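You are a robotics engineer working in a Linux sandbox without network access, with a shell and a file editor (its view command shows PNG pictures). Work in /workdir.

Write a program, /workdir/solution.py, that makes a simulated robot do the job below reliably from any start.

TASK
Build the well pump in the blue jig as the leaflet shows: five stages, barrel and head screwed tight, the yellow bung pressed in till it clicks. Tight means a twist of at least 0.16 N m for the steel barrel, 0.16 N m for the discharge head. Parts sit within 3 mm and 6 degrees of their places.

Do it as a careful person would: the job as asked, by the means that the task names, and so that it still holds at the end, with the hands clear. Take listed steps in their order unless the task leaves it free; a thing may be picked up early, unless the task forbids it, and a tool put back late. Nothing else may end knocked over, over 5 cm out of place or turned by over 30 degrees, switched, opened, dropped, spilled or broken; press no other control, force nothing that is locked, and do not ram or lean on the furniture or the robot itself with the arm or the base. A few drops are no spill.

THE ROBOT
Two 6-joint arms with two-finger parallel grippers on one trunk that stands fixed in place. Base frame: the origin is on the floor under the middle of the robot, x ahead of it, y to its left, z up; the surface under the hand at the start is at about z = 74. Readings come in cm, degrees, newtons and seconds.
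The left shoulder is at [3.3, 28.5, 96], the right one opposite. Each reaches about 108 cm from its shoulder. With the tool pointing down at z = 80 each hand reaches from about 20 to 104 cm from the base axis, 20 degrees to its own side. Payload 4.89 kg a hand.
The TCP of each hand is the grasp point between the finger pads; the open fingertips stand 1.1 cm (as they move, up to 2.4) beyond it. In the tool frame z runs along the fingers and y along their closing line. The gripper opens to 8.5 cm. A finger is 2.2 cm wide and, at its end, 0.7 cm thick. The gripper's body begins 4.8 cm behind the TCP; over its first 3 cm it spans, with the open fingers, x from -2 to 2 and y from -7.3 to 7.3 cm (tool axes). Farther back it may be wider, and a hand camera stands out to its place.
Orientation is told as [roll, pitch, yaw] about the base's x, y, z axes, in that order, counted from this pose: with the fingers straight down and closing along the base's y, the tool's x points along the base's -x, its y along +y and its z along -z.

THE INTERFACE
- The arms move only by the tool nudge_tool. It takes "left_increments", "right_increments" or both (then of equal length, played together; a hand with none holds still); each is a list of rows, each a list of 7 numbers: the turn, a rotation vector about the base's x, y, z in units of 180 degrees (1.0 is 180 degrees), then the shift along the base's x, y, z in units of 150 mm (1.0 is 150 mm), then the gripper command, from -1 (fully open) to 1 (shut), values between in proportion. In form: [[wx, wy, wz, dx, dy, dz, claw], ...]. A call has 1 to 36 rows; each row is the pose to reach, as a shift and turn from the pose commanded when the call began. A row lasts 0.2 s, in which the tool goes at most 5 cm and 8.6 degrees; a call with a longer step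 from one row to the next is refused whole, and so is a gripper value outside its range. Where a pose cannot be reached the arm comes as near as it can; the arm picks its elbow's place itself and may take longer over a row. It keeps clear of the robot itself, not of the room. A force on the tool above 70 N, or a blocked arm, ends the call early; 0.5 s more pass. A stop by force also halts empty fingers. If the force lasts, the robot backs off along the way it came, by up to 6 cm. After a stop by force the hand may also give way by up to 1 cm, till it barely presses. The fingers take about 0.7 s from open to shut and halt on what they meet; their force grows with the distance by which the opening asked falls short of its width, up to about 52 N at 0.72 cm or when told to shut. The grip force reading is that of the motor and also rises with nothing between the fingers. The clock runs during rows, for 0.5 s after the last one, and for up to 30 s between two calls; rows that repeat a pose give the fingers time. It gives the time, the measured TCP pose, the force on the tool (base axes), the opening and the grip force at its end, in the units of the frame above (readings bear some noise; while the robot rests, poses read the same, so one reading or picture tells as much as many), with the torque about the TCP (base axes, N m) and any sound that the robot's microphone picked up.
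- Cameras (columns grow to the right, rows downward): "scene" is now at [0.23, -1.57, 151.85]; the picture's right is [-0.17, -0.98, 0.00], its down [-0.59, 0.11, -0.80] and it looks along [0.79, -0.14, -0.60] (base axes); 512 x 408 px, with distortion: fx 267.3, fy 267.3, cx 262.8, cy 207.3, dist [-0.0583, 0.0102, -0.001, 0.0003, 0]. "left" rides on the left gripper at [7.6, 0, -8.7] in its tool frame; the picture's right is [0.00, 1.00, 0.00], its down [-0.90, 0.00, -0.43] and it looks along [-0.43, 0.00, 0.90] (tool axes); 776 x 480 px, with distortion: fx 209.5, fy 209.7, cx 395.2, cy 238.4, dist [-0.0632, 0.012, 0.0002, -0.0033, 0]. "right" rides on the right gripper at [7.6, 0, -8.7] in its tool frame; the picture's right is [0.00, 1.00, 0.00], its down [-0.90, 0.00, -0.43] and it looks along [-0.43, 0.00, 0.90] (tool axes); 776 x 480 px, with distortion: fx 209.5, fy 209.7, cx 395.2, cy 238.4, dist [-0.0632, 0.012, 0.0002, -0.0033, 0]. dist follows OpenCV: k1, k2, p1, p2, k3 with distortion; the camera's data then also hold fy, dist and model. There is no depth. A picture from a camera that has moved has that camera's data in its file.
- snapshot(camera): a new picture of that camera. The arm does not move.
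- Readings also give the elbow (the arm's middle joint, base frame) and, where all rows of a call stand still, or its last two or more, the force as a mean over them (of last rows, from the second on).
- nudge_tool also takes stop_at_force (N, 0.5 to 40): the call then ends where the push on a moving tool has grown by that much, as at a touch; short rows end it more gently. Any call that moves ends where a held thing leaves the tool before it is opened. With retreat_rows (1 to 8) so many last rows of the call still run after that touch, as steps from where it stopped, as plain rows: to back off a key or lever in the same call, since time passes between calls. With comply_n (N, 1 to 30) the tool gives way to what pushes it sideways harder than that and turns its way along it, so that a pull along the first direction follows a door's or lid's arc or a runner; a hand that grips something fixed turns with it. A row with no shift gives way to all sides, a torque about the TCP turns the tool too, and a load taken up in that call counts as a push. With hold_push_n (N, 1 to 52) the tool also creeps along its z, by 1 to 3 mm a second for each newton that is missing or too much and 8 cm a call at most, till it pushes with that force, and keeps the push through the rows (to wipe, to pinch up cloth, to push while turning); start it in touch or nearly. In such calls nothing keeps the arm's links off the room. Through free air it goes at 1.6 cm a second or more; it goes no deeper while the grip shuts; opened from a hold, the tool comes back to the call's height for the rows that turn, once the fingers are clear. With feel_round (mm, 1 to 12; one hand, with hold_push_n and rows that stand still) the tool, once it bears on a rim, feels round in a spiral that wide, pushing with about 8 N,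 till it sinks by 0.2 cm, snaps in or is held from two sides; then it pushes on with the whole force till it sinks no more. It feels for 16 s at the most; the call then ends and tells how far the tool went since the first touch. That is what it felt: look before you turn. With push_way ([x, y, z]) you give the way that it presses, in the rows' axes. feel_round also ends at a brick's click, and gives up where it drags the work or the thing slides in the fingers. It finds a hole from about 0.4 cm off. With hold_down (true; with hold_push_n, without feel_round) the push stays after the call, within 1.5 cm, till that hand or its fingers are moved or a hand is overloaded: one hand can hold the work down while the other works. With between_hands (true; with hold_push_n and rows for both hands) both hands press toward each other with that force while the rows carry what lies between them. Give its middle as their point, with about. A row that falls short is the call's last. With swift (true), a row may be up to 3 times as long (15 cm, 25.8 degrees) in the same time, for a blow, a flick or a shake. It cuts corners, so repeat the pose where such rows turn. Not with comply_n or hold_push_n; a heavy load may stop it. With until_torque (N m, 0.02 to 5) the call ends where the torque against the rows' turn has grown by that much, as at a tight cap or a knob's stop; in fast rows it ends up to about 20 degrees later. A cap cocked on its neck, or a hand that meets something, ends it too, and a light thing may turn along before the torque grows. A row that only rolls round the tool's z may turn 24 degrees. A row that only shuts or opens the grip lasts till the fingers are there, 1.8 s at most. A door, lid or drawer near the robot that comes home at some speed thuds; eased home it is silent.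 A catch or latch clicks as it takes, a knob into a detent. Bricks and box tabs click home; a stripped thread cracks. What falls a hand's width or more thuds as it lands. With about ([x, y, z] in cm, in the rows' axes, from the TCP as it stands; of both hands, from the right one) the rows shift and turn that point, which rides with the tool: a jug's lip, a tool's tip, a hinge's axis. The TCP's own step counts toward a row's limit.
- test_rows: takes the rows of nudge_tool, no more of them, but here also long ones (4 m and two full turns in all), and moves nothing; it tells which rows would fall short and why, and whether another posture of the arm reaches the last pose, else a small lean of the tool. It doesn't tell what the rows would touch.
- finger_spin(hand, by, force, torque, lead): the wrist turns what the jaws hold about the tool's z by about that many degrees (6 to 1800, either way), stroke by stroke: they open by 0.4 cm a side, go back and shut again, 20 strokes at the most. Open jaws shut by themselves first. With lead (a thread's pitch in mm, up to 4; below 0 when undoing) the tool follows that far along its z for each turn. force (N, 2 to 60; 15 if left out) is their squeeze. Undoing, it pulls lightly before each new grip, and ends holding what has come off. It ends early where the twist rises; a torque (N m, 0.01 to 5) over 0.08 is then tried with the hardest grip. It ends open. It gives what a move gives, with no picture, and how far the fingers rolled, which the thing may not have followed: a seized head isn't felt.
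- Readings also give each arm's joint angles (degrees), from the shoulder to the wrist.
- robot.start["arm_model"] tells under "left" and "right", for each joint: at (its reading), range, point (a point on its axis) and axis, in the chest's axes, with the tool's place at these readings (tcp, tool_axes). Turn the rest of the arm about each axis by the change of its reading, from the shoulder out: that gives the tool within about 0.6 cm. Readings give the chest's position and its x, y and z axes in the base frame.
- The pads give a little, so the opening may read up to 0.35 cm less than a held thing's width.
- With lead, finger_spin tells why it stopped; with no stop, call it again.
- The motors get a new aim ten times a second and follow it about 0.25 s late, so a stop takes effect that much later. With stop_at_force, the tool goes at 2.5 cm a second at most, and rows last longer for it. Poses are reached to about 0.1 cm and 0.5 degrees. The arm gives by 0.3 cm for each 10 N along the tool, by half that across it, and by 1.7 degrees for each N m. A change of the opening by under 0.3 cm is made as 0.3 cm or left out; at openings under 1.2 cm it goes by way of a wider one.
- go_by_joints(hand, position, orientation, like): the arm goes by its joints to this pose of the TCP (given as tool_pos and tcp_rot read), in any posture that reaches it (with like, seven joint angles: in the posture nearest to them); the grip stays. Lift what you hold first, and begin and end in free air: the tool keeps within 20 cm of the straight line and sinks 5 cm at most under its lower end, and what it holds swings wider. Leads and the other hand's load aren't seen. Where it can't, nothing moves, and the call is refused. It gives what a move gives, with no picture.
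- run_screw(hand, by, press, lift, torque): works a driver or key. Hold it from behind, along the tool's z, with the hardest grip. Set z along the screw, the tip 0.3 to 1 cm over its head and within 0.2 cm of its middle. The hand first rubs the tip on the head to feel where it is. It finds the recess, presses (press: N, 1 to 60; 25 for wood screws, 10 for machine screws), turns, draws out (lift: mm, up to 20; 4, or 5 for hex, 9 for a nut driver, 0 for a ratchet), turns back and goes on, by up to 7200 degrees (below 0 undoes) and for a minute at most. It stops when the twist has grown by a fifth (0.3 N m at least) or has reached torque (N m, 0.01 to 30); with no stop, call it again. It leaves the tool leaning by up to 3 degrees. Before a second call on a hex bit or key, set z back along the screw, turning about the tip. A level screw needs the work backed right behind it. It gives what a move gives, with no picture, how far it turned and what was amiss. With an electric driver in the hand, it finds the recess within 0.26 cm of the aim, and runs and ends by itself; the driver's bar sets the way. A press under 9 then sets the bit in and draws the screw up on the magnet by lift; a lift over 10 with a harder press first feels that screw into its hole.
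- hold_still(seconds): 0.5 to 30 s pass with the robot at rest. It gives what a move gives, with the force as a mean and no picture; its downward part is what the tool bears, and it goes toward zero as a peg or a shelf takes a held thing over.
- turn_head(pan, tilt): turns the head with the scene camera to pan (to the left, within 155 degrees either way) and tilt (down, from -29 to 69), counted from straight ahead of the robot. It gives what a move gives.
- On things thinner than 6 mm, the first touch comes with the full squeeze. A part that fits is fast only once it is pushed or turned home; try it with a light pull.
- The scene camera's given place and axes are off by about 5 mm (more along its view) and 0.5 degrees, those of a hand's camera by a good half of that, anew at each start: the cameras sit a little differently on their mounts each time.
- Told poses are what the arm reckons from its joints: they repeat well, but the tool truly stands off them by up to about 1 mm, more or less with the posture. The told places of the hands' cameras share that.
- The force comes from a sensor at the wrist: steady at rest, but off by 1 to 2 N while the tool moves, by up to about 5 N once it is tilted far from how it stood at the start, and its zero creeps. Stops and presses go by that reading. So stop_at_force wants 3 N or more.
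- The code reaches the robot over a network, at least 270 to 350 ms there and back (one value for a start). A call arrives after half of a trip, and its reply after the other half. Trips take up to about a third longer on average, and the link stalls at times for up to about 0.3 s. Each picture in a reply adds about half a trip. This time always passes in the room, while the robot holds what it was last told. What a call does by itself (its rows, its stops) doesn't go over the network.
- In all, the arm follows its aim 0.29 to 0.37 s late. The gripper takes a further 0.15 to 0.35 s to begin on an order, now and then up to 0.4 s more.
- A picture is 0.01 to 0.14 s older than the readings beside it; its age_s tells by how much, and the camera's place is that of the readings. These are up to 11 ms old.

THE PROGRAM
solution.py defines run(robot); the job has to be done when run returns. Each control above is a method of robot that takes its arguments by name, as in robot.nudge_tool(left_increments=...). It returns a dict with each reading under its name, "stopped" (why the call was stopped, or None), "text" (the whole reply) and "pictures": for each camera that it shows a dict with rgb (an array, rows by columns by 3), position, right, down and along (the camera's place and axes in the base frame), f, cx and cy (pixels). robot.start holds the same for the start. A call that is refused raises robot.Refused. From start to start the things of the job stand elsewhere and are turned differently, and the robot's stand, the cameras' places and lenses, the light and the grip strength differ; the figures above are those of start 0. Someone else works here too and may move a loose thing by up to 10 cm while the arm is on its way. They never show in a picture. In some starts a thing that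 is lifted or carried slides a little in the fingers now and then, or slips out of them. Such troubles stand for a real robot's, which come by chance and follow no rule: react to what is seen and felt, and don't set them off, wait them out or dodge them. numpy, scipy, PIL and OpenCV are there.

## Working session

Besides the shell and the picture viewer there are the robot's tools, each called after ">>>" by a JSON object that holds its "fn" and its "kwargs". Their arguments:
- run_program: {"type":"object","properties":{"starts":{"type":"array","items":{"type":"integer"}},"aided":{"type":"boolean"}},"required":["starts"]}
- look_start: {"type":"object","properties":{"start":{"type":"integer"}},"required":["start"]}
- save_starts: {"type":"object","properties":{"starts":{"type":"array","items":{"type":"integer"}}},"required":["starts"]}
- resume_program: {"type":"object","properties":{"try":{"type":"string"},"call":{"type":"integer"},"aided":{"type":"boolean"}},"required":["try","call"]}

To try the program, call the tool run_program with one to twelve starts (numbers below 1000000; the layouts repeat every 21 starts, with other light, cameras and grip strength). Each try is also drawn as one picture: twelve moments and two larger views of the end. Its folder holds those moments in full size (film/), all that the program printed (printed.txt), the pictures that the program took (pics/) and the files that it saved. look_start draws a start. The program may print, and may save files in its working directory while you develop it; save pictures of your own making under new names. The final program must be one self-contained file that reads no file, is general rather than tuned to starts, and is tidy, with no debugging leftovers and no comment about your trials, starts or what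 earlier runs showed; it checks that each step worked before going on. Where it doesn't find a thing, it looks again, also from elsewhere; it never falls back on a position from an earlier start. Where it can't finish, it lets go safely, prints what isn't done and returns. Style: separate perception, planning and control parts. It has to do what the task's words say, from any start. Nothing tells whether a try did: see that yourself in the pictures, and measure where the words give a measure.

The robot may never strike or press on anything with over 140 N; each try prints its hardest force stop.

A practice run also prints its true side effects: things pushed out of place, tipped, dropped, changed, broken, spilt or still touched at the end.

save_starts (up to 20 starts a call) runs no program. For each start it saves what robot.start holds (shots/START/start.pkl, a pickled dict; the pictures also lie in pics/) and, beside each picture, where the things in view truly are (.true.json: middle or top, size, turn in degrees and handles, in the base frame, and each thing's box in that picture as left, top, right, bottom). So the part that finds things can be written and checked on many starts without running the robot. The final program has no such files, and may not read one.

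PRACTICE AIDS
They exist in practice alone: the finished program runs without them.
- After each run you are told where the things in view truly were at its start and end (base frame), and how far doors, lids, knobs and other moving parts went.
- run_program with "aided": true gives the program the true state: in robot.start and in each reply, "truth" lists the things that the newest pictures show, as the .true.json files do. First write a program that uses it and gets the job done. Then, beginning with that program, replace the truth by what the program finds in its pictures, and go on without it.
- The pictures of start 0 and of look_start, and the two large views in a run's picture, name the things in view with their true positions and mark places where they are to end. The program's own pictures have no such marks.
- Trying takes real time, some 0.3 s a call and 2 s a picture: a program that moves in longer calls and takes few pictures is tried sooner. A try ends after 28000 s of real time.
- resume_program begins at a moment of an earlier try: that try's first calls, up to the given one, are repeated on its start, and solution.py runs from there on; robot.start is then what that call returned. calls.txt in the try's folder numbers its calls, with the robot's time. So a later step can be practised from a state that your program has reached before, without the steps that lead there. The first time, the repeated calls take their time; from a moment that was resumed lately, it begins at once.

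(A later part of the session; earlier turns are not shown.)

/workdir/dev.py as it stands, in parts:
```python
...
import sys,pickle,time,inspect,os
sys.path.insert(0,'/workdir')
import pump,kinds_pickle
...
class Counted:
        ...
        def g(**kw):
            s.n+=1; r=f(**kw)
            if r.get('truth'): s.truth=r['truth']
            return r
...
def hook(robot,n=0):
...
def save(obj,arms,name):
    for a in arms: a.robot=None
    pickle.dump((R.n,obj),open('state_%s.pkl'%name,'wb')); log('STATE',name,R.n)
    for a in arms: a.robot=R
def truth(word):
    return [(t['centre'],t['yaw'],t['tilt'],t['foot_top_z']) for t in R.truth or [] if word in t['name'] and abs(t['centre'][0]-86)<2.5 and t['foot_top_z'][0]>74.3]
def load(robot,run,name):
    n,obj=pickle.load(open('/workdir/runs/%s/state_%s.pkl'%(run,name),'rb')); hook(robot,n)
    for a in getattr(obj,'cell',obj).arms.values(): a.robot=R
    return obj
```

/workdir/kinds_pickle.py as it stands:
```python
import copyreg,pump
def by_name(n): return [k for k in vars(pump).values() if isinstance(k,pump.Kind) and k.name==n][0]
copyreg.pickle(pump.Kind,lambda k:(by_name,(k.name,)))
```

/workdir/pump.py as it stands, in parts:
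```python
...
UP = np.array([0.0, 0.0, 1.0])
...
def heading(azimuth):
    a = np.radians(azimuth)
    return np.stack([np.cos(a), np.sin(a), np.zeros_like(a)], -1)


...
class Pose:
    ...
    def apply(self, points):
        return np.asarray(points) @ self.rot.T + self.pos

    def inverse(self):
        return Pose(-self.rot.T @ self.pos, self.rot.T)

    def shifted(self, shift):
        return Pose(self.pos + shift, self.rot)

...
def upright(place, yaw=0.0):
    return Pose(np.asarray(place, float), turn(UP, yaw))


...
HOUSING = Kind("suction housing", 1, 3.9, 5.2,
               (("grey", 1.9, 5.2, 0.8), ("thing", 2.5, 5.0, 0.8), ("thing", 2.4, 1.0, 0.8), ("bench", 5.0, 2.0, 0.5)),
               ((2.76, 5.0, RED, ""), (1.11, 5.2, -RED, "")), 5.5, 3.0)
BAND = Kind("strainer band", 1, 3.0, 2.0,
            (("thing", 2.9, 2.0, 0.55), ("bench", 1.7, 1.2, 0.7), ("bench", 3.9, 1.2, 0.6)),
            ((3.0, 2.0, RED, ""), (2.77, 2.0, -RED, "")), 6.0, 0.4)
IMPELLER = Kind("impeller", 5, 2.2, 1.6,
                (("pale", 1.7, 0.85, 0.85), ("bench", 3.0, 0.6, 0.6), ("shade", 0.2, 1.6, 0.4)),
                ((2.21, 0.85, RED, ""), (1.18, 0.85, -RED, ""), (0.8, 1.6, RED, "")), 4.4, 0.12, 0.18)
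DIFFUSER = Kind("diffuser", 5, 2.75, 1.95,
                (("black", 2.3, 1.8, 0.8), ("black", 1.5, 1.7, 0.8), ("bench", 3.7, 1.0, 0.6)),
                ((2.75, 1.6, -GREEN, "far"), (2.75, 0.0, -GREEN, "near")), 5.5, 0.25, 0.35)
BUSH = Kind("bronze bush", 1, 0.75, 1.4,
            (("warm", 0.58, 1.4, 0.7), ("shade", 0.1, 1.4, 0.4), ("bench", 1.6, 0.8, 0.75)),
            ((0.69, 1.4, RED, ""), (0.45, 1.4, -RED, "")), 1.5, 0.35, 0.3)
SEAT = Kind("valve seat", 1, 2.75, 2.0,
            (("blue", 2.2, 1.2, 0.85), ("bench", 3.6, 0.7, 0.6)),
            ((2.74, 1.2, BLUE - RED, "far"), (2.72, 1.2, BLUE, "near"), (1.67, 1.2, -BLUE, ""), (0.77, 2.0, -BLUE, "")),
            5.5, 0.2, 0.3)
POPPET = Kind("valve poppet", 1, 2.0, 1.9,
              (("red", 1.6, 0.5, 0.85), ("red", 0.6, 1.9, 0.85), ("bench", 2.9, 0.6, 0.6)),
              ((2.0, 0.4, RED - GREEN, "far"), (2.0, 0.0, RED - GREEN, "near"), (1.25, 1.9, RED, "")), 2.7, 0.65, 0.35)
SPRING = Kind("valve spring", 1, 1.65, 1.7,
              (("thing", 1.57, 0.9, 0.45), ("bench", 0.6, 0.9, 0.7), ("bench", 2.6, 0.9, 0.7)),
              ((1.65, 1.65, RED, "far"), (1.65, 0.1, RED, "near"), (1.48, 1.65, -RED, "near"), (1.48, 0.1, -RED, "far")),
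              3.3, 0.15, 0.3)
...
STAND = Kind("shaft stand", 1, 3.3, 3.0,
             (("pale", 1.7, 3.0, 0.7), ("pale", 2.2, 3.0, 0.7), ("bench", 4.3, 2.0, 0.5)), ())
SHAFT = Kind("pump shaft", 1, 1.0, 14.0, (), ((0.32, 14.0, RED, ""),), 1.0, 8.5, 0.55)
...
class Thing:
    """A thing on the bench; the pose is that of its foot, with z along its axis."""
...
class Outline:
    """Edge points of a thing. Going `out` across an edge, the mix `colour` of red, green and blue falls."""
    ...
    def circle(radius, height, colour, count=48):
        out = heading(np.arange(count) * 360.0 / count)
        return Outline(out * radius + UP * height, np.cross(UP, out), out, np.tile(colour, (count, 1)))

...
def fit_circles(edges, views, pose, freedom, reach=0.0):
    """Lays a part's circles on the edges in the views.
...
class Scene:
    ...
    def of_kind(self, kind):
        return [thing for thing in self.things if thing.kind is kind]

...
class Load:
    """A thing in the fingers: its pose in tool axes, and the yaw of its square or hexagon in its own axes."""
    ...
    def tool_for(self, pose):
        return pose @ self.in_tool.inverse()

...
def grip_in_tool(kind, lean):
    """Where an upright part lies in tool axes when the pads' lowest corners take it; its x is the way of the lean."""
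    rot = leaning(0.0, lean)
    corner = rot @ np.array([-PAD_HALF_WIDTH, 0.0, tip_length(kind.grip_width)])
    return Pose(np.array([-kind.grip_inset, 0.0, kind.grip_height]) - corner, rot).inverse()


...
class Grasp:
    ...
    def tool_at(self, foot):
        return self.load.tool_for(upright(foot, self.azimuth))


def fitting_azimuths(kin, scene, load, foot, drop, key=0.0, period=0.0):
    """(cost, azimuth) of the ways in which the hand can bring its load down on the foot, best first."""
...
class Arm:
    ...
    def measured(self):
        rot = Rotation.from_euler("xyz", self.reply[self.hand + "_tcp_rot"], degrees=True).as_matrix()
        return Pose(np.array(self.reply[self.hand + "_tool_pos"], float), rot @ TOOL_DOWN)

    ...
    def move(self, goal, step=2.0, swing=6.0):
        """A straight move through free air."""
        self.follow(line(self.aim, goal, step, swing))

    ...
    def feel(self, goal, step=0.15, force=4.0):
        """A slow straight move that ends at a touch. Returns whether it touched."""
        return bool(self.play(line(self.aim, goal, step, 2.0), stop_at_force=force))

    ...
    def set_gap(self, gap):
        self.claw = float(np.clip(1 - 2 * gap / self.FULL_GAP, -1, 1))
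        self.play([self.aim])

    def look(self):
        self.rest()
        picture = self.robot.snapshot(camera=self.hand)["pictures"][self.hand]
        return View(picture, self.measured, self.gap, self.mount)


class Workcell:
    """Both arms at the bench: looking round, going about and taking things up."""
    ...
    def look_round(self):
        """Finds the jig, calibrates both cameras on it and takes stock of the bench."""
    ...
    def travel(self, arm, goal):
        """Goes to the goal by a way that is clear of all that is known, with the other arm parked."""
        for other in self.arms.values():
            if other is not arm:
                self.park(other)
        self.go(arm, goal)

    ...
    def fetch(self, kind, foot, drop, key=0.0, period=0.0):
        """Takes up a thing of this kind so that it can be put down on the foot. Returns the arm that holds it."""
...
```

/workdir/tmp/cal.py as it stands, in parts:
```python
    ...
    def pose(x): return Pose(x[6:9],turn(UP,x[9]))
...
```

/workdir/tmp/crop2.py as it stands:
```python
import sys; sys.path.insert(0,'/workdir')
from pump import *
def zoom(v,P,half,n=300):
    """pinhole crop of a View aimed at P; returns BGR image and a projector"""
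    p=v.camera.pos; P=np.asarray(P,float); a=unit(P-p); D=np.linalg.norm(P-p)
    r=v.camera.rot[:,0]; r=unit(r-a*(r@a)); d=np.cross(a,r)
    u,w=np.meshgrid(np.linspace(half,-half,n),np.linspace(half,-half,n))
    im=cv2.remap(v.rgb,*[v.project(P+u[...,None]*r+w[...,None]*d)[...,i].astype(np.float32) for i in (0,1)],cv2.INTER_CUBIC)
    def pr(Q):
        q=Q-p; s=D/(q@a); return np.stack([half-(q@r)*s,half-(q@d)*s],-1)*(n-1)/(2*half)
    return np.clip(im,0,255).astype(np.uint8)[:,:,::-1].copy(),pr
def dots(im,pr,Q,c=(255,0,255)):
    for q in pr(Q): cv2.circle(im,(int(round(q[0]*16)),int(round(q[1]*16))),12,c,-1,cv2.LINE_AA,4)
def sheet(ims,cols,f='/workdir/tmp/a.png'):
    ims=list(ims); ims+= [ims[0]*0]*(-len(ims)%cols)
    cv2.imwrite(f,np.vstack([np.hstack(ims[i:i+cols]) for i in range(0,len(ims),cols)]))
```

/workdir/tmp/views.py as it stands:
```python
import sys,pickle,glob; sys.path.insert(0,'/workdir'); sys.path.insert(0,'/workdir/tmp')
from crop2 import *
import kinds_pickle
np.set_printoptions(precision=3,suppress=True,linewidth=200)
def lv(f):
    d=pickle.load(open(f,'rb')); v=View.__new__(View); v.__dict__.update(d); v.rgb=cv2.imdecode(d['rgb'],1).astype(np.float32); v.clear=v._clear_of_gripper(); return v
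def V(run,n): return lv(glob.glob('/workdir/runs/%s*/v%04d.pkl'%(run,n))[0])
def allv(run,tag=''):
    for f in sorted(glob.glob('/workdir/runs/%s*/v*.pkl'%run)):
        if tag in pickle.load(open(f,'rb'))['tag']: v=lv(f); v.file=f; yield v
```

```bash
cd /workdir; cat > solution.py <<'P'
import sys; sys.path.insert(0,'/workdir')
from dev import *
import dev,copy
TIP=90.2
def tip_in(v,P,reach=.8):
    v=copy.copy(v); v.clear=np.ones_like(v.clear)
    return fit_circles(SHAFT.edges,[v],upright(P-UP*14),[1,1,0,0,0,0],reach)
def top(kind):
    t=max(truth(kind.name) or [[0,0,0,[0]]],key=lambda t:t[3]); return t
def put(c,kind,z,entry,key=0,period=0,arm=None,over=False):
    foot=c.scene.jig.pose.pos+UP*(1+z)
    arm=arm or c.fetch(kind,foot,entry+2,key,period); gap=arm.gap
    foot=c.jig_seen[arm.hand].pos*[1,1,0]+UP*foot[2]
    az=fitting_azimuths(arm.kin,c.scene,arm.load,foot,entry+2,key,period)[0][1]
    goal=arm.load.tool_for(upright(foot,az)); zz=lambda: round(float((arm.measured@arm.load.in_tool).pos[2]-75),2)
    print(kind.name,arm.hand[0],end=' ')
    if over:
        entry=TIP-foot[2]
        c.travel(arm,goal.shifted(UP*(entry+1)-heading(az)*(kind.radius+1))); v=arm.look()
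        p,s=tip_in(v,foot+UP*entry); d=(p.pos-foot)*[1,1,0]; print('tip',d[:2],round(s,2),end=' ')
        arm.move(goal.shifted(UP*(entry+1)+d)); arm.move(goal.shifted(UP*(entry+.3)+d)); arm.look()
        t=arm.feel(goal.shifted(UP*(entry-1)+d),.12)
        if not t and entry>2: t=arm.feel(goal.shifted(UP*1.0),.25)
        t=t or arm.feel(goal.shifted(-UP*.8),.12)
    else:
        c.travel(arm,goal.shifted(UP*(entry+2))); arm.look()
        arm.move(goal.shifted(UP*(entry+.3)))
        t=arm.feel(goal.shifted(-UP*.8))
    print('touch',zz(),end=' ')
    for F in (10,18,28):
        t=arm.feel(goal.shifted(-UP*2.5),.3 if zz()>z+1 else .15,F); print('F%d'%F,zz(),end=' ')
    arm.look(); print(top(kind),end=' ')
    arm.load=None; arm.set_gap(kind.grip_width+1); arm.move(arm.aim.shifted(UP*3)); arm.look()
    print('after',top(kind))
    if over: arm.move(goal.shifted(UP*(entry+1)))
    return az
def run(robot):
    R=hook(robot); c=Workcell(R); c.look_round(); S=lambda n: save(c,c.arms.values(),n); S('round')
    st=c.scene.of_kind(STAND)[0]; shaft=Thing(SHAFT,upright(st.pose.pos+UP*.4)); c.scene.things.append(shaft)
    put(c,HOUSING,0,1.0,0,90); J=c.scene.jig.pose.pos; c.scene.pump=[Thing(BAND,upright(J+UP*4))]; S('housing')
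    put(c,BAND,1.6,3.6); S('band')
    a=c.arms['left']; g=Grasp('left',Load(SHAFT,grip_in_tool(SHAFT,35)),-30,0); a.claw=1-2*3.5/8.5
    c.travel(a,g.tool_at(shaft.pose.pos+UP*8)); p,s=tip_in(a.look(),shaft.pose.pos+UP*14,1)
    a.move(g.tool_at(p.pos+UP*8)); a.feel(g.tool_at(p.pos),.4); a.set_gap(0); v=a.look()
    p,s=tip_in(v,p.pos+UP*14,.4)
    a.load=Load(SHAFT,v.tool.inverse()@upright(p.pos,-30)); c.scene.things.remove(shaft)
    a.feel(a.aim.shifted(UP*4),.4,8)
    c.hex=put(c,SHAFT,1.2,4.0,arm=a); c.scene.pump.append(Thing(SHAFT,upright(J+UP*2.2))); S('shaft')
    for k in range(5):
        put(c,IMPELLER,5.2+1.6*k,10-1.6*k,c.hex,60,over=True); S('imp%d'%k)
        put(c,DIFFUSER,5.0+1.6*k,10-1.6*k,over=True); c.scene.pump.append(Thing(DIFFUSER,upright(J+UP*(6+1.6*k)))); S('dif%d'%k)
    put(c,BUSH,13.2,2,over=True); S('bush')
    put(c,SEAT,13,2,over=True); S('seat')
    put(c,POPPET,14.2,1.2); S('poppet')
    put(c,SPRING,14.6,1.6); S('spring')
P
```

```text
(no output)
```

>>> {"fn": "run_program", "kwargs": {"starts": [0,2,5], "aided": true}}

```text
start 0: the program crashed; ended at 551 s after 310 calls; force stops 0; side effects: none; picture: runs/013_start0/film.png
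truly, at the start (base frame, cm): suction housing middle [81.4, 21.5, 76.6], turned -124.0 degrees; strainer band middle [81.3, -25.9, 75.0], turned 156.0 degrees; pump shaft middle [94.5, 20.0, 81.4], turned -90.0 degrees; stage impeller middle [103.3, 24.0, 74.8], turned 178.0 degrees; stage diffuser middle [71.8, -13.0, 75.0], turned 26.0 degrees; stage impeller middle [87.4, 44.8, 74.8], turned -8.0 degrees; stage diffuser middle [66.6, -34.1, 75.0], turned -56.0 degrees; stage impeller middle [82.4, 33.4, 74.8], turned -172.0 degrees; stage diffuser middle [68.3, -46.3, 75.0], turned -163.0 degrees; stage impeller middle [91.2, -15.6, 74.8], turned 88.0 degrees; stage diffuser middle [68.8, -22.2, 75.0], turned -116.0 degrees; stage impeller middle [104.3, 34.7, 74.8], turned -39.0 degrees; stage diffuser middle [79.0, -36.2, 75.0], turned -157.0 degrees; bronze bush middle [74.6, 11.4, 74.7], turned 11.0 degrees; valve seat middle [74.5, 2.5, 75.0], turned -2.0 degrees; valve poppet middle [72.8, 32.6, 74.9], turned -143.0 degrees
truly, at the end (base frame, cm): suction housing middle [86.0, -5.0, 77.6], turned -90.0 degrees; strainer band middle [86.0, -5.0, 77.6], turned 164.0 degrees; pump shaft middle [86.0, -5.0, 83.2], turned -130.0 degrees; stage impeller middle [103.3, 24.0, 74.8], turned 178.0 degrees; stage diffuser middle [71.8, -13.0, 75.0], turned 26.0 degrees; stage impeller middle [86.0, -5.0, 82.9], turned -64.0 degrees; stage diffuser middle [86.0, -5.1, 81.0], turned -37.0 degrees; stage diffuser middle [86.1, -5.1, 82.7], turned -136.0 degrees; stage impeller middle [91.2, -15.6, 74.8], turned 88.0 degrees; stage diffuser middle [68.8, -22.2, 75.0], turned -116.0 degrees; stage impeller middle [104.3, 34.7, 74.8], turned -39.0 degrees; stage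 diffuser middle [79.0, -36.2, 75.0], turned -157.0 degrees; bronze bush middle [74.6, 11.4, 74.7], turned 11.0 degrees; valve seat middle [74.5, 2.5, 75.0], turned -2.0 degrees; valve poppet middle [72.8, 32.6, 74.9], turned -143.0 degrees; valve spring middle [94.7, 25.7, 74.8], turned -82.0 degrees
suction housing l touch 0.71 F10 0.01 F18 -0.0 F28 -0.01 ([86.0, -5.0, 77.6], -90.0, 0, [75.0, 80.3]) after ([86.0, -5.0, 77.6], -90.0, 0, [75.0, 80.2])
strainer band r touch 1.62 F10 1.62 F18 1.61 F28 1.35 ([86.0, -5.0, 77.6], 164.0, 1, [76.6, 78.7]) after ([86.0, -5.0, 77.6], 164.0, 0, [76.6, 78.6])
pump shaft l touch 1.22 F10 1.23 F18 1.22 F28 1.21 ([86.0, -5.0, 83.2], -125.0, 0, [76.2, 90.2]) after ([86.0, -5.0, 83.2], -125.0, 0, [76.2, 90.2])
impeller l tip [ 0.02 -0.07] 1.0 touch 13.89 F10 13.6 F18 5.25 F28 5.23 ([86.0, -5.0, 81.1], 174.0, 0, [80.2, 81.9]) after ([86.0, -5.0, 81.1], 174.0, 0, [80.2, 81.9])
diffuser r tip [0.08 0.08] 0.56 touch 5.64 F10 5.64 F18 5.64 F28 5.53 ([86.1, -4.7, 81.6], -41.0, 4, [80.4, 82.8]) after ([86.1, -5.0, 81.0], -37.0, 0, [80.0, 81.9])
impeller l tip [0.11 0.05] 1.0 touch 13.87 F10 13.87 F18 12.83 F28 12.42 ([86.1, -4.9, 88.2], -64.0, 0, [87.4, 89.0]) after ([86.1, -5.0, 88.2], -64.0, 0, [87.4, 89.0])
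diffuser r tip [0.13 0.15] 0.59 touch 12.29 F10 12.25 F18 12.16 F28 6.82 ([86.1, -5.1, 82.9], -136.0, 5, [81.6, 84.2]) after ([86.1, -5.1, 82.7], -136.0, 0, [81.7, 83.7])
Traceback (most recent call last):
  File "solution.py", line 50, in run
    put(c,IMPELLER,5.2+1.6*k,10-1.6*k,c.hex,60,over=True); S('imp%d'%k)
    ~~~^^^^^^^^^^^^^^^^^^^^^^^^^^^^^^^^^^^^^^^^^^^^^^^^^^
  File "solution.py", line 12, in put
    arm=arm or c.fetch(kind,foot,entry+2,key,period); gap=arm.gap
               ~~~~~~~^^^^^^^^^^^^^^^^^^^^^^^^^^^^^^
  File "/workdir/pump.py", line 1064, in fetch
    grasp = plan_grasp(self.kins, self.scene, thing, foot, drop)
  File "/workdir/pump.py", line 891, in plan_grasp
    raise Trouble(f"no way to take the {kind.name}")
pump.Trouble: no way to take the impeller

start 2: the program ran to its end; ended at 1128 s after 638 calls; force stops 0; side effects: none; picture: runs/013_start2/film.png
truly, at the start (base frame, cm): suction housing middle [88.6, 15.7, 76.6], turned -175.0 degrees; strainer band middle [75.3, 3.6, 75.0], turned -91.0 degrees; pump shaft middle [94.5, 25.0, 81.4], turned -90.0 degrees; stage impeller middle [77.0, 12.4, 74.8], turned -60.0 degrees; stage diffuser middle [86.7, -26.0, 75.0], turned -155.0 degrees; stage impeller middle [72.5, -3.9, 74.8], turned -180.0 degrees; stage diffuser middle [72.4, -39.7, 75.0], turned -24.0 degrees; stage impeller middle [94.8, 40.2, 74.8], turned 85.0 degrees; stage diffuser middle [77.7, -21.3, 75.0], turned -92.0 degrees; stage impeller middle [72.5, 31.5, 74.8], turned 88.0 degrees; stage diffuser middle [89.8, -34.7, 75.0], turned 97.0 degrees; stage impeller middle [83.9, 48.1, 74.8], turned -74.0 degrees; stage diffuser middle [99.6, -25.6, 75.0], turned -85.0 degrees; bronze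 bush middle [97.9, 45.7, 74.7], turned -150.0 degrees; valve seat middle [83.9, 30.6, 75.0], turned -94.0 degrees; valve poppet middle [67.9, 21.4, 74.9], turned 80.0 degrees
truly, at the end (base frame, cm): suction housing middle [86.0, 0.0, 77.6], turned -180.0 degrees; strainer band middle [86.0, 0.0, 77.6], turned -102.0 degrees; stage diffuser middle [86.0, 0.0, 84.3], turned -112.0 degrees; stage diffuser middle [86.0, 0.0, 81.0], turned 0.0 degrees; stage diffuser middle [86.0, 0.0, 82.7], turned -82.0 degrees; stage diffuser middle [86.0, 0.0, 86.0], turned 118.0 degrees; stage diffuser middle [85.9, 0.0, 87.7], turned -65.0 degrees; valve seat middle [85.9, 0.0, 89.5], turned -110.0 degrees; valve poppet middle [85.8, 0.0, 90.6], turned 74.0 degrees; valve spring middle [85.9, 0.0, 91.0], turned -46.0 degrees; steel barrel middle [98.4, -5.6, 77.0], turned -130.0 degrees; discharge head middle [87.5, -16.8, 76.2], turned 91.0 degrees; transit bung middle [66.4, -24.7, 75.0], turned -19.0 degrees; well pump leaflet middle [117.7, 3.8, 87.3], turned -86.0 degrees
23 ([86.0, 0.0, 77.6], -101.0, 1, [76.6, 78.7]) after ([86.0, 0.0, 77.6], -101.0, 0, [76.6, 78.6])
pump shaft l touch 1.21 F10 1.21 F18 1.21 F28 1.22 ([86.0, -0.1, 83.2], -123.0, 0, [76.2, 90.2]) after ([86.0, 0.0, 83.2], -122.0, 0, [76.2, 90.2])
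impeller l tip [-0.03  0.08] 0.89 touch 14.58 F10 14.58 F18 14.56 F28 5.21 ([86.1, 0.0, 81.0], 58.0, 0, [80.2, 81.8]) after ([86.1, 0.0, 81.1], 58.0, 0, [80.2, 81.9])
diffuser r tip [0.04 0.  ] 1.0 touch 5.04 F10 5.04 F18 5.05 F28 5.02 ([86.0, 0.0, 81.0], -1.0, 0, [80.0, 82.0]) after ([86.0, 0.0, 81.0], -1.0, 0, [80.0, 81.9])
impeller r tip [0.04 0.05] 1.0 touch 14.66 F10 14.65 F18 13.39 F28 6.97 ([86.1, 0.0, 82.8], 177.0, 0, [81.9, 83.6]) after ([86.0, 0.0, 82.8], 177.0, 0, [82.0, 83.6])
diffuser r tip [0.01 0.05] 0.7 touch 6.91 F10 6.7 F18 6.7 F28 6.69 ([86.0, 0.1, 82.7], -83.0, 1, [81.7, 83.7]) after ([86.0, 0.1, 82.7], -83.0, 0, [81.7, 83.6])
impeller l tip [0.07 0.11] 1.0 touch 14.68 F10 14.66 F18 8.63 F28 8.64 ([86.0, 0.0, 84.4], -63.0, 0, [83.6, 85.2]) after ([86.0, 0.0, 84.4], -63.0, 0, [83.6, 85.2])
diffuser r tip [-0.05  0.06] 0.78 touch 9.02 F10 9.02 F18 8.97 F28 8.79 ([86.0, 0.3, 84.9], -116.0, 10, [83.4, 86.4]) after ([86.1, 0.1, 84.4], -114.0, 0, [83.4, 85.3])
impeller l tip [0.09 0.28] 1.0 touch 14.85 F10 14.77 F18 14.48 F28 10.32 ([86.0, 0.1, 86.1], -123.0, 0, [85.3, 86.9]) after ([86.0, 0.1, 86.1], -123.0, 0, [85.3, 87.0])
diffuser r tip [-0.06  0.2 ] 1.0 touch 10.09 F10 10.08 F18 10.08 F28 10.04 ([86.1, 0.2, 86.1], 117.0, 0, [85.1, 87.1]) after ([86.1, 0.1, 86.1], 118.0, 0, [85.1, 87.0])
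impeller l tip [0.02 0.24] 1.0 touch 14.83 F10 14.49 F18 11.99 F28 12.03 ([85.9, 0.1, 87.8], 57.0, 0, [87.0, 88.6]) after ([85.9, 0.1, 87.8], 57.0, 0, [87.0, 88.6])
diffuser r tip [-0.1   0.25] 0.67 touch 12.45 F10 12.45 F18 12.34 F28 12.24 ([86.0, 0.4, 88.3], -67.0, 12, [86.6, 90.0]) after ([85.9, 0.4, 88.2], -67.0, 11, [86.6, 89.9])
bronze bush l tip [-0.13  0.28] 1.0 touch 14.41 F10 14.4 F18 14.28 F28 14.19 ([85.8, 0.2, 90.0], -177.0, 3, [89.3, 90.8]) after ([85.8, 0.2, 90.0], -177.0, 8, [89.2, 90.8])
valve seat l tip [-0.15  0.25] 0.93 touch 15.1 F10 13.76 F18 13.76 F28 13.46 ([85.9, 0.0, 89.5], -111.0, 0, [88.4, 90.5]) after ([85.9, 0.0, 89.5], -111.0, 0, [88.5, 90.5])
valve poppet l touch 15.45 F10 15.43 F18 14.66 F28 14.63 ([86.0, -0.1, 90.6], 74.0, 0, [89.7, 91.6]) after ([85.9, 0.0, 90.6], 74.0, 0, [89.7, 91.6])
valve spring l touch 15.18 F10 15.17 F18 15.17 F28 15.16 [0, 0, 0, [0]] after [0, 0, 0, [0]]

start 5: the program crashed; ended at 292 s after 157 calls; force stops 0; side effects: none; picture: runs/013_start5/film.png
truly, at the start (base frame, cm): suction housing middle [96.2, 37.0, 76.6], turned 7.0 degrees; strainer band middle [68.1, -9.2, 75.0], turned 67.0 degrees; pump shaft middle [94.5, 25.0, 81.4], turned -90.0 degrees; stage impeller middle [74.6, -0.3, 74.8], turned -101.0 degrees; stage diffuser middle [96.0, -2.9, 75.0], turned -116.0 degrees; stage impeller middle [104.4, 29.9, 74.8], turned 98.0 degrees; stage diffuser middle [105.2, -25.3, 75.0], turned 137.0 degrees; stage impeller middle [76.2, 10.1, 74.8], turned -27.0 degrees; stage diffuser middle [83.4, -13.2, 75.0], turned -28.0 degrees; stage impeller middle [85.3, 33.5, 74.8], turned 95.0 degrees; stage diffuser middle [66.1, 2.4, 75.0], turned -77.0 degrees; stage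 impeller middle [66.6, 30.0, 74.8], turned 21.0 degrees; stage diffuser middle [92.4, -31.3, 75.0], turned 77.0 degrees; bronze bush middle [69.6, 37.4, 74.7], turned -92.0 degrees; valve seat middle [87.6, 17.7, 75.0], turned 105.0 degrees; valve poppet middle [65.4, 44.6, 74.9], turned -160.0 degrees
truly, at the end (base frame, cm): suction housing middle [86.0, 0.0, 77.6], turned 0.0 degrees; strainer band middle [86.0, -0.1, 77.6], turned 74.0 degrees; pump shaft middle [86.6, 9.4, 74.8], turned -89.0 degrees; stage impeller middle [74.6, -0.3, 74.8], turned -101.0 degrees; stage diffuser middle [96.0, -2.9, 75.0], turned -116.0 degrees; stage impeller middle [104.4, 29.9, 74.8], turned 98.0 degrees; stage diffuser middle [105.2, -25.3, 75.0], turned 137.0 degrees; stage impeller middle [76.2, 10.1, 74.8], turned -27.0 degrees; stage diffuser middle [83.4, -13.2, 75.0], turned -28.0 degrees; stage impeller middle [85.3, 33.5, 74.8], turned 95.0 degrees; stage diffuser middle [66.1, 2.4, 75.0], turned -77.0 degrees; stage impeller middle [66.6, 30.0, 74.8], turned 21.0 degrees; stage diffuser middle [92.4, -31.3, 75.0], turned 77.0 degrees; valve seat middle [87.6, 17.7, 75.0], turned 105.0 degrees; valve spring middle [78.1, 20.8, 74.8], turned -25.0 degrees; steel barrel middle [78.8, -44.1, 77.0], turned 10.0 degrees
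suction housing l touch 0.02 F10 0.02 F18 0.0 F28 -0.01 ([86.0, 0.0, 77.6], 0.0, 0, [75.0, 80.3]) after ([86.0, 0.0, 77.6], 0.0, 0, [75.0, 80.2])
strainer band r touch 1.59 F10 1.6 F18 1.6 F28 1.11 ([86.0, -0.1, 77.7], 74.0, 1, [76.6, 78.7]) after ([86.0, -0.1, 77.6], 74.0, 0, [76.6, 78.6])
pump shaft l Traceback (most recent call last):
  File "<frozen runpy>", line 203, in _run_module_as_main
  File "<frozen runpy>", line 88, in _run_code
  File "solution.py", line 48, in run
    c.hex=put(c,SHAFT,1.2,4.0,arm=a); c.scene.pump.append(Thing(SHAFT,upright(J+UP*2.2))); S('shaft')
          ~~~^^^^^^^^^^^^^^^^^^^^^^^
  File "solution.py", line 26, in put
    c.travel(arm,goal.shifted(UP*(entry+2))); arm.look()
    ~~~~~~~~^^^^^^^^^^^^^^^^^^^^^^^^^^^^^^^^
  File "/workdir/pump.py", line 1033, in travel
    self.go(arm, goal)
    ~~~~~~~^^^^^^^^^^^
  File "/workdir/pump.py", line 1037, in go
    arm.follow(leg)
    ~~~~~~~~~~^^^^^
  File "/workdir/pump.py", line 957, in follow
    raise Trouble(f"the {self.hand} arm was {stopped}")
pump.Trouble: the left arm was stopped in row 7 (left hand): the held thing left the tool; the commanded pose is now the measured one
```

```bash
cd /workdir; ls runs | tail -5; tail -8 runs/013_start5/log.txt | cut -c1-200; echo; cat runs/013_start2/printed.txt | head -3; grep -A45 "STATE imp4" runs/013_start2/log.txt | cut -c1-160 | grep -v LOOK | sed -n '8,24p'
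```

```text
011_start0
012_start0
013_start0
013_start2
013_start5
149 LOOK l  F [ 1.1 -1.1  0.6] T [0.14 0.14 0.06] gap 3.52
150 t276 l move n1 tcp [93.75 25.5  93.36] off [ 0.06  0.04 -0.12] F [ 1.2 -1.5  0.2] T [0.15 0.13 0.07] gap 3.52 0.0 
151 t281 l feel n20 tcp [93.78 25.47 85.44] off [ 0.09  0.01 -0.04] F [ 0.6 -0.9  0.5] T [0.11 0.08 0.05] gap 3.52 0.0 
152 t283 l set_gap n1 tcp [93.78 25.47 85.44] off [ 0.09  0.01 -0.04] F [ 0.5 -0.8  0.9] T [0.08 0.1  0.02] gap 1.0 47.9 
154 LOOK l  F [ 0.4 -1.   0.6] T [0.08 0.07 0.04] gap 1.0
155 t288 l feel n10 part [94.51 25.05 78.37] off [ 0.04  0.   -0.07] F [ 0.4 -1.6 -1.8] T [0.17 0.02 0.09] gap 1.0 47.9 
156 t289 l put/travel/go n2 part [94.53 25.07 82.89] off [ 0.06  0.02 -0.07] F [ 0.9 -1.1 -1.6] T [0.12 0.1  0.04] gap 1.0 48.0 
157 t292 l put/travel/go n7 part [86.06  0.01 82.88] off [ 0.02 -0.02 -0.08] F [ 2.2 -1.7  0.5] T [ 0.21  0.27 -0.09] gap 0.0 35.3 STOP stopped in row 7 (left hand): the held thing left the tool; the 

suction housing l touch 0.62 F10 -0.03 F18 -0.03 F28 -0.05 ([86.0, 0.0, 77.7], -180.0, 1, [75.0, 80.3]) after ([86.0, 0.0, 77.6], -180.0, 0, [75.0, 80.2])
strainer band l touch 1.57 F10 1.57 F18 1.57 F28 1.23 ([86.0, 0.0, 77.6], -101.0, 1, [76.6, 78.7]) after ([86.0, 0.0, 77.6], -101.0, 0, [76.6, 78.6])
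pump shaft l touch 1.21 F10 1.21 F18 1.21 F28 1.22 ([86.0, -0.1, 83.2], -123.0, 0, [76.2, 90.2]) after ([86.0, 0.0, 83.2], -122.0, 0, [76.2, 90.2])
490 t887 r put/fetch/move n3 part [ 99.64 -25.87  76.92] off [ 0.03  0.19 -0.11] F [ 1.4  0.2 -0.7] T [0.05 0.18 0.07] gap 5.47 45.1 
491 t890 r put/travel/go n7 part [ 99.64 -25.85  97.46] off [ 0.03  0.21 -0.09] F [ 0.9 -0.5 -0.1] T [0.11 0.15 0.09] gap 5.47 44.8 
492 t892 r put/travel/go n7 part [84.42 -3.16 97.46] off [ 0.06  0.17 -0.09] F [ 0.2 -0.4  0. ] T [0.07 0.08 0.07] gap 5.47 45.1 
493 t894 r put/travel/go n3 part [84.43 -3.17 91.16] off [ 0.07  0.16 -0.04] F [ 0.1 -0.2  0.3] T [0.03 0.09 0.07] gap 5.47 44.9 
496 t897 r put/move n2 part [86.05  0.46 91.1 ] off [ 0.07  0.2  -0.1 ] F [ 0.  -0.7 -0.3] T [0.13 0.03 0.07] gap 5.47 44.9 
497 t898 r put/move n1 part [86.03  0.42 90.43] off [ 0.05  0.16 -0.07] F [ 0.2  0.2 -0.4] T [0.03 0.07 0.07] gap 5.47 44.7 
500 t904 r put/feel n11 part [86.03  0.41 89.09] off [ 0.05  0.15 -0.11] F [ 0.5 -0.4  1.2] T [-0.02  0.16  0.11] gap 5.47 45.2 
501 t906 r put/feel n8 part [86.1   0.21 87.45] off [0.01 0.21 0.05] F [ 1.  -0.5  2.4] T [0.05 0.18 0.12] gap 5.47 45.2 
502 t908 r put/feel n15 part [86.09  0.19 87.45] off [0.01 0.19 0.06] F [ 1.  -0.4  1.8] T [0.05 0.2  0.14] gap 5.47 45.1 STOP stopped in row 4 (right hand): th
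503 t909 r put/feel n12 part [86.09  0.17 87.45] off [0.01 0.17 0.07] F [ 0.8 -1.4  1.7] T [0.16 0.21 0.18] gap 5.47 44.9 STOP stopped in row 4 (right hand): th
504 t912 r put/feel n12 part [86.07  0.14 87.34] off [-0.02  0.13 -0.  ] F [0.  0.4 1.2] T [-0.04  0.08  0.04] gap 5.47 45.1 STOP stopped in row 6 (right hand):
505 t915 r put/feel n23 part [86.2   0.15 87.24] off [ 0.08  0.13 -0.  ] F [ 0.  -0.1  2.7] T [0.16 0.04 0.06] gap 5.47 45.1 STOP stopped in row 15 (right hand)
508 t919 r put/set_gap n1 tcp [85.73 -0.2  89.58] off [ 0.05  0.14 -0.1 ] F [-0.4  0.   0.9] T [-0.01  0.04  0.01] gap 6.47 0.0 
509 t920 r put/move n2 tcp [85.75 -0.24 92.54] off [ 0.07  0.1  -0.14] F [ 0.7 -0.8 -0.5] T [0.17 0.12 0.12] gap 6.47 0.0 
512 t923 r put/move n1 tcp [85.75 -0.21 93.51] off [ 0.07  0.13 -0.14] F [-0.3 -0.4  0. ] T [0.07 0.01 0.03] gap 6.47 0.1 
STATE dif4 512
513 t928 r fetch/travel/park/go n20 tcp [ 54.99 -47.85  97.93] off [-0.01  0.15 -0.07] F [ 1.8 -0.5 -0.1] T [0.11 0.26 0.17] gap 6.47 0.1 
```

```bash
cd /workdir; cat > tmp/t8.py <<'P'
from views import *
ims=[]
L=[v for v in allv('013_start2') if v.hand=='right' and v.load and v.load.kind is DIFFUSER]
for v in L:
    P=v.tool.apply(v.load.in_tool.pos)+UP*1.6
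    im,pr=zoom(v,P,4.5,300); cv2.putText(im,'%d %s'%(v.n,v.tag[-14:]),(3,14),0,.5,(0,0,255))
    at=v.tool@v.load.in_tool
    dots(im,pr,at.apply(Outline.circle(2.75,1.6,RED,24).points)); dots(im,pr,at.apply(Outline.circle(.87,1.2,RED,12).points))
    ims.append(im)
sheet(ims,6)
P
cd tmp; python3 t8.py
```

```text
(no output)
```

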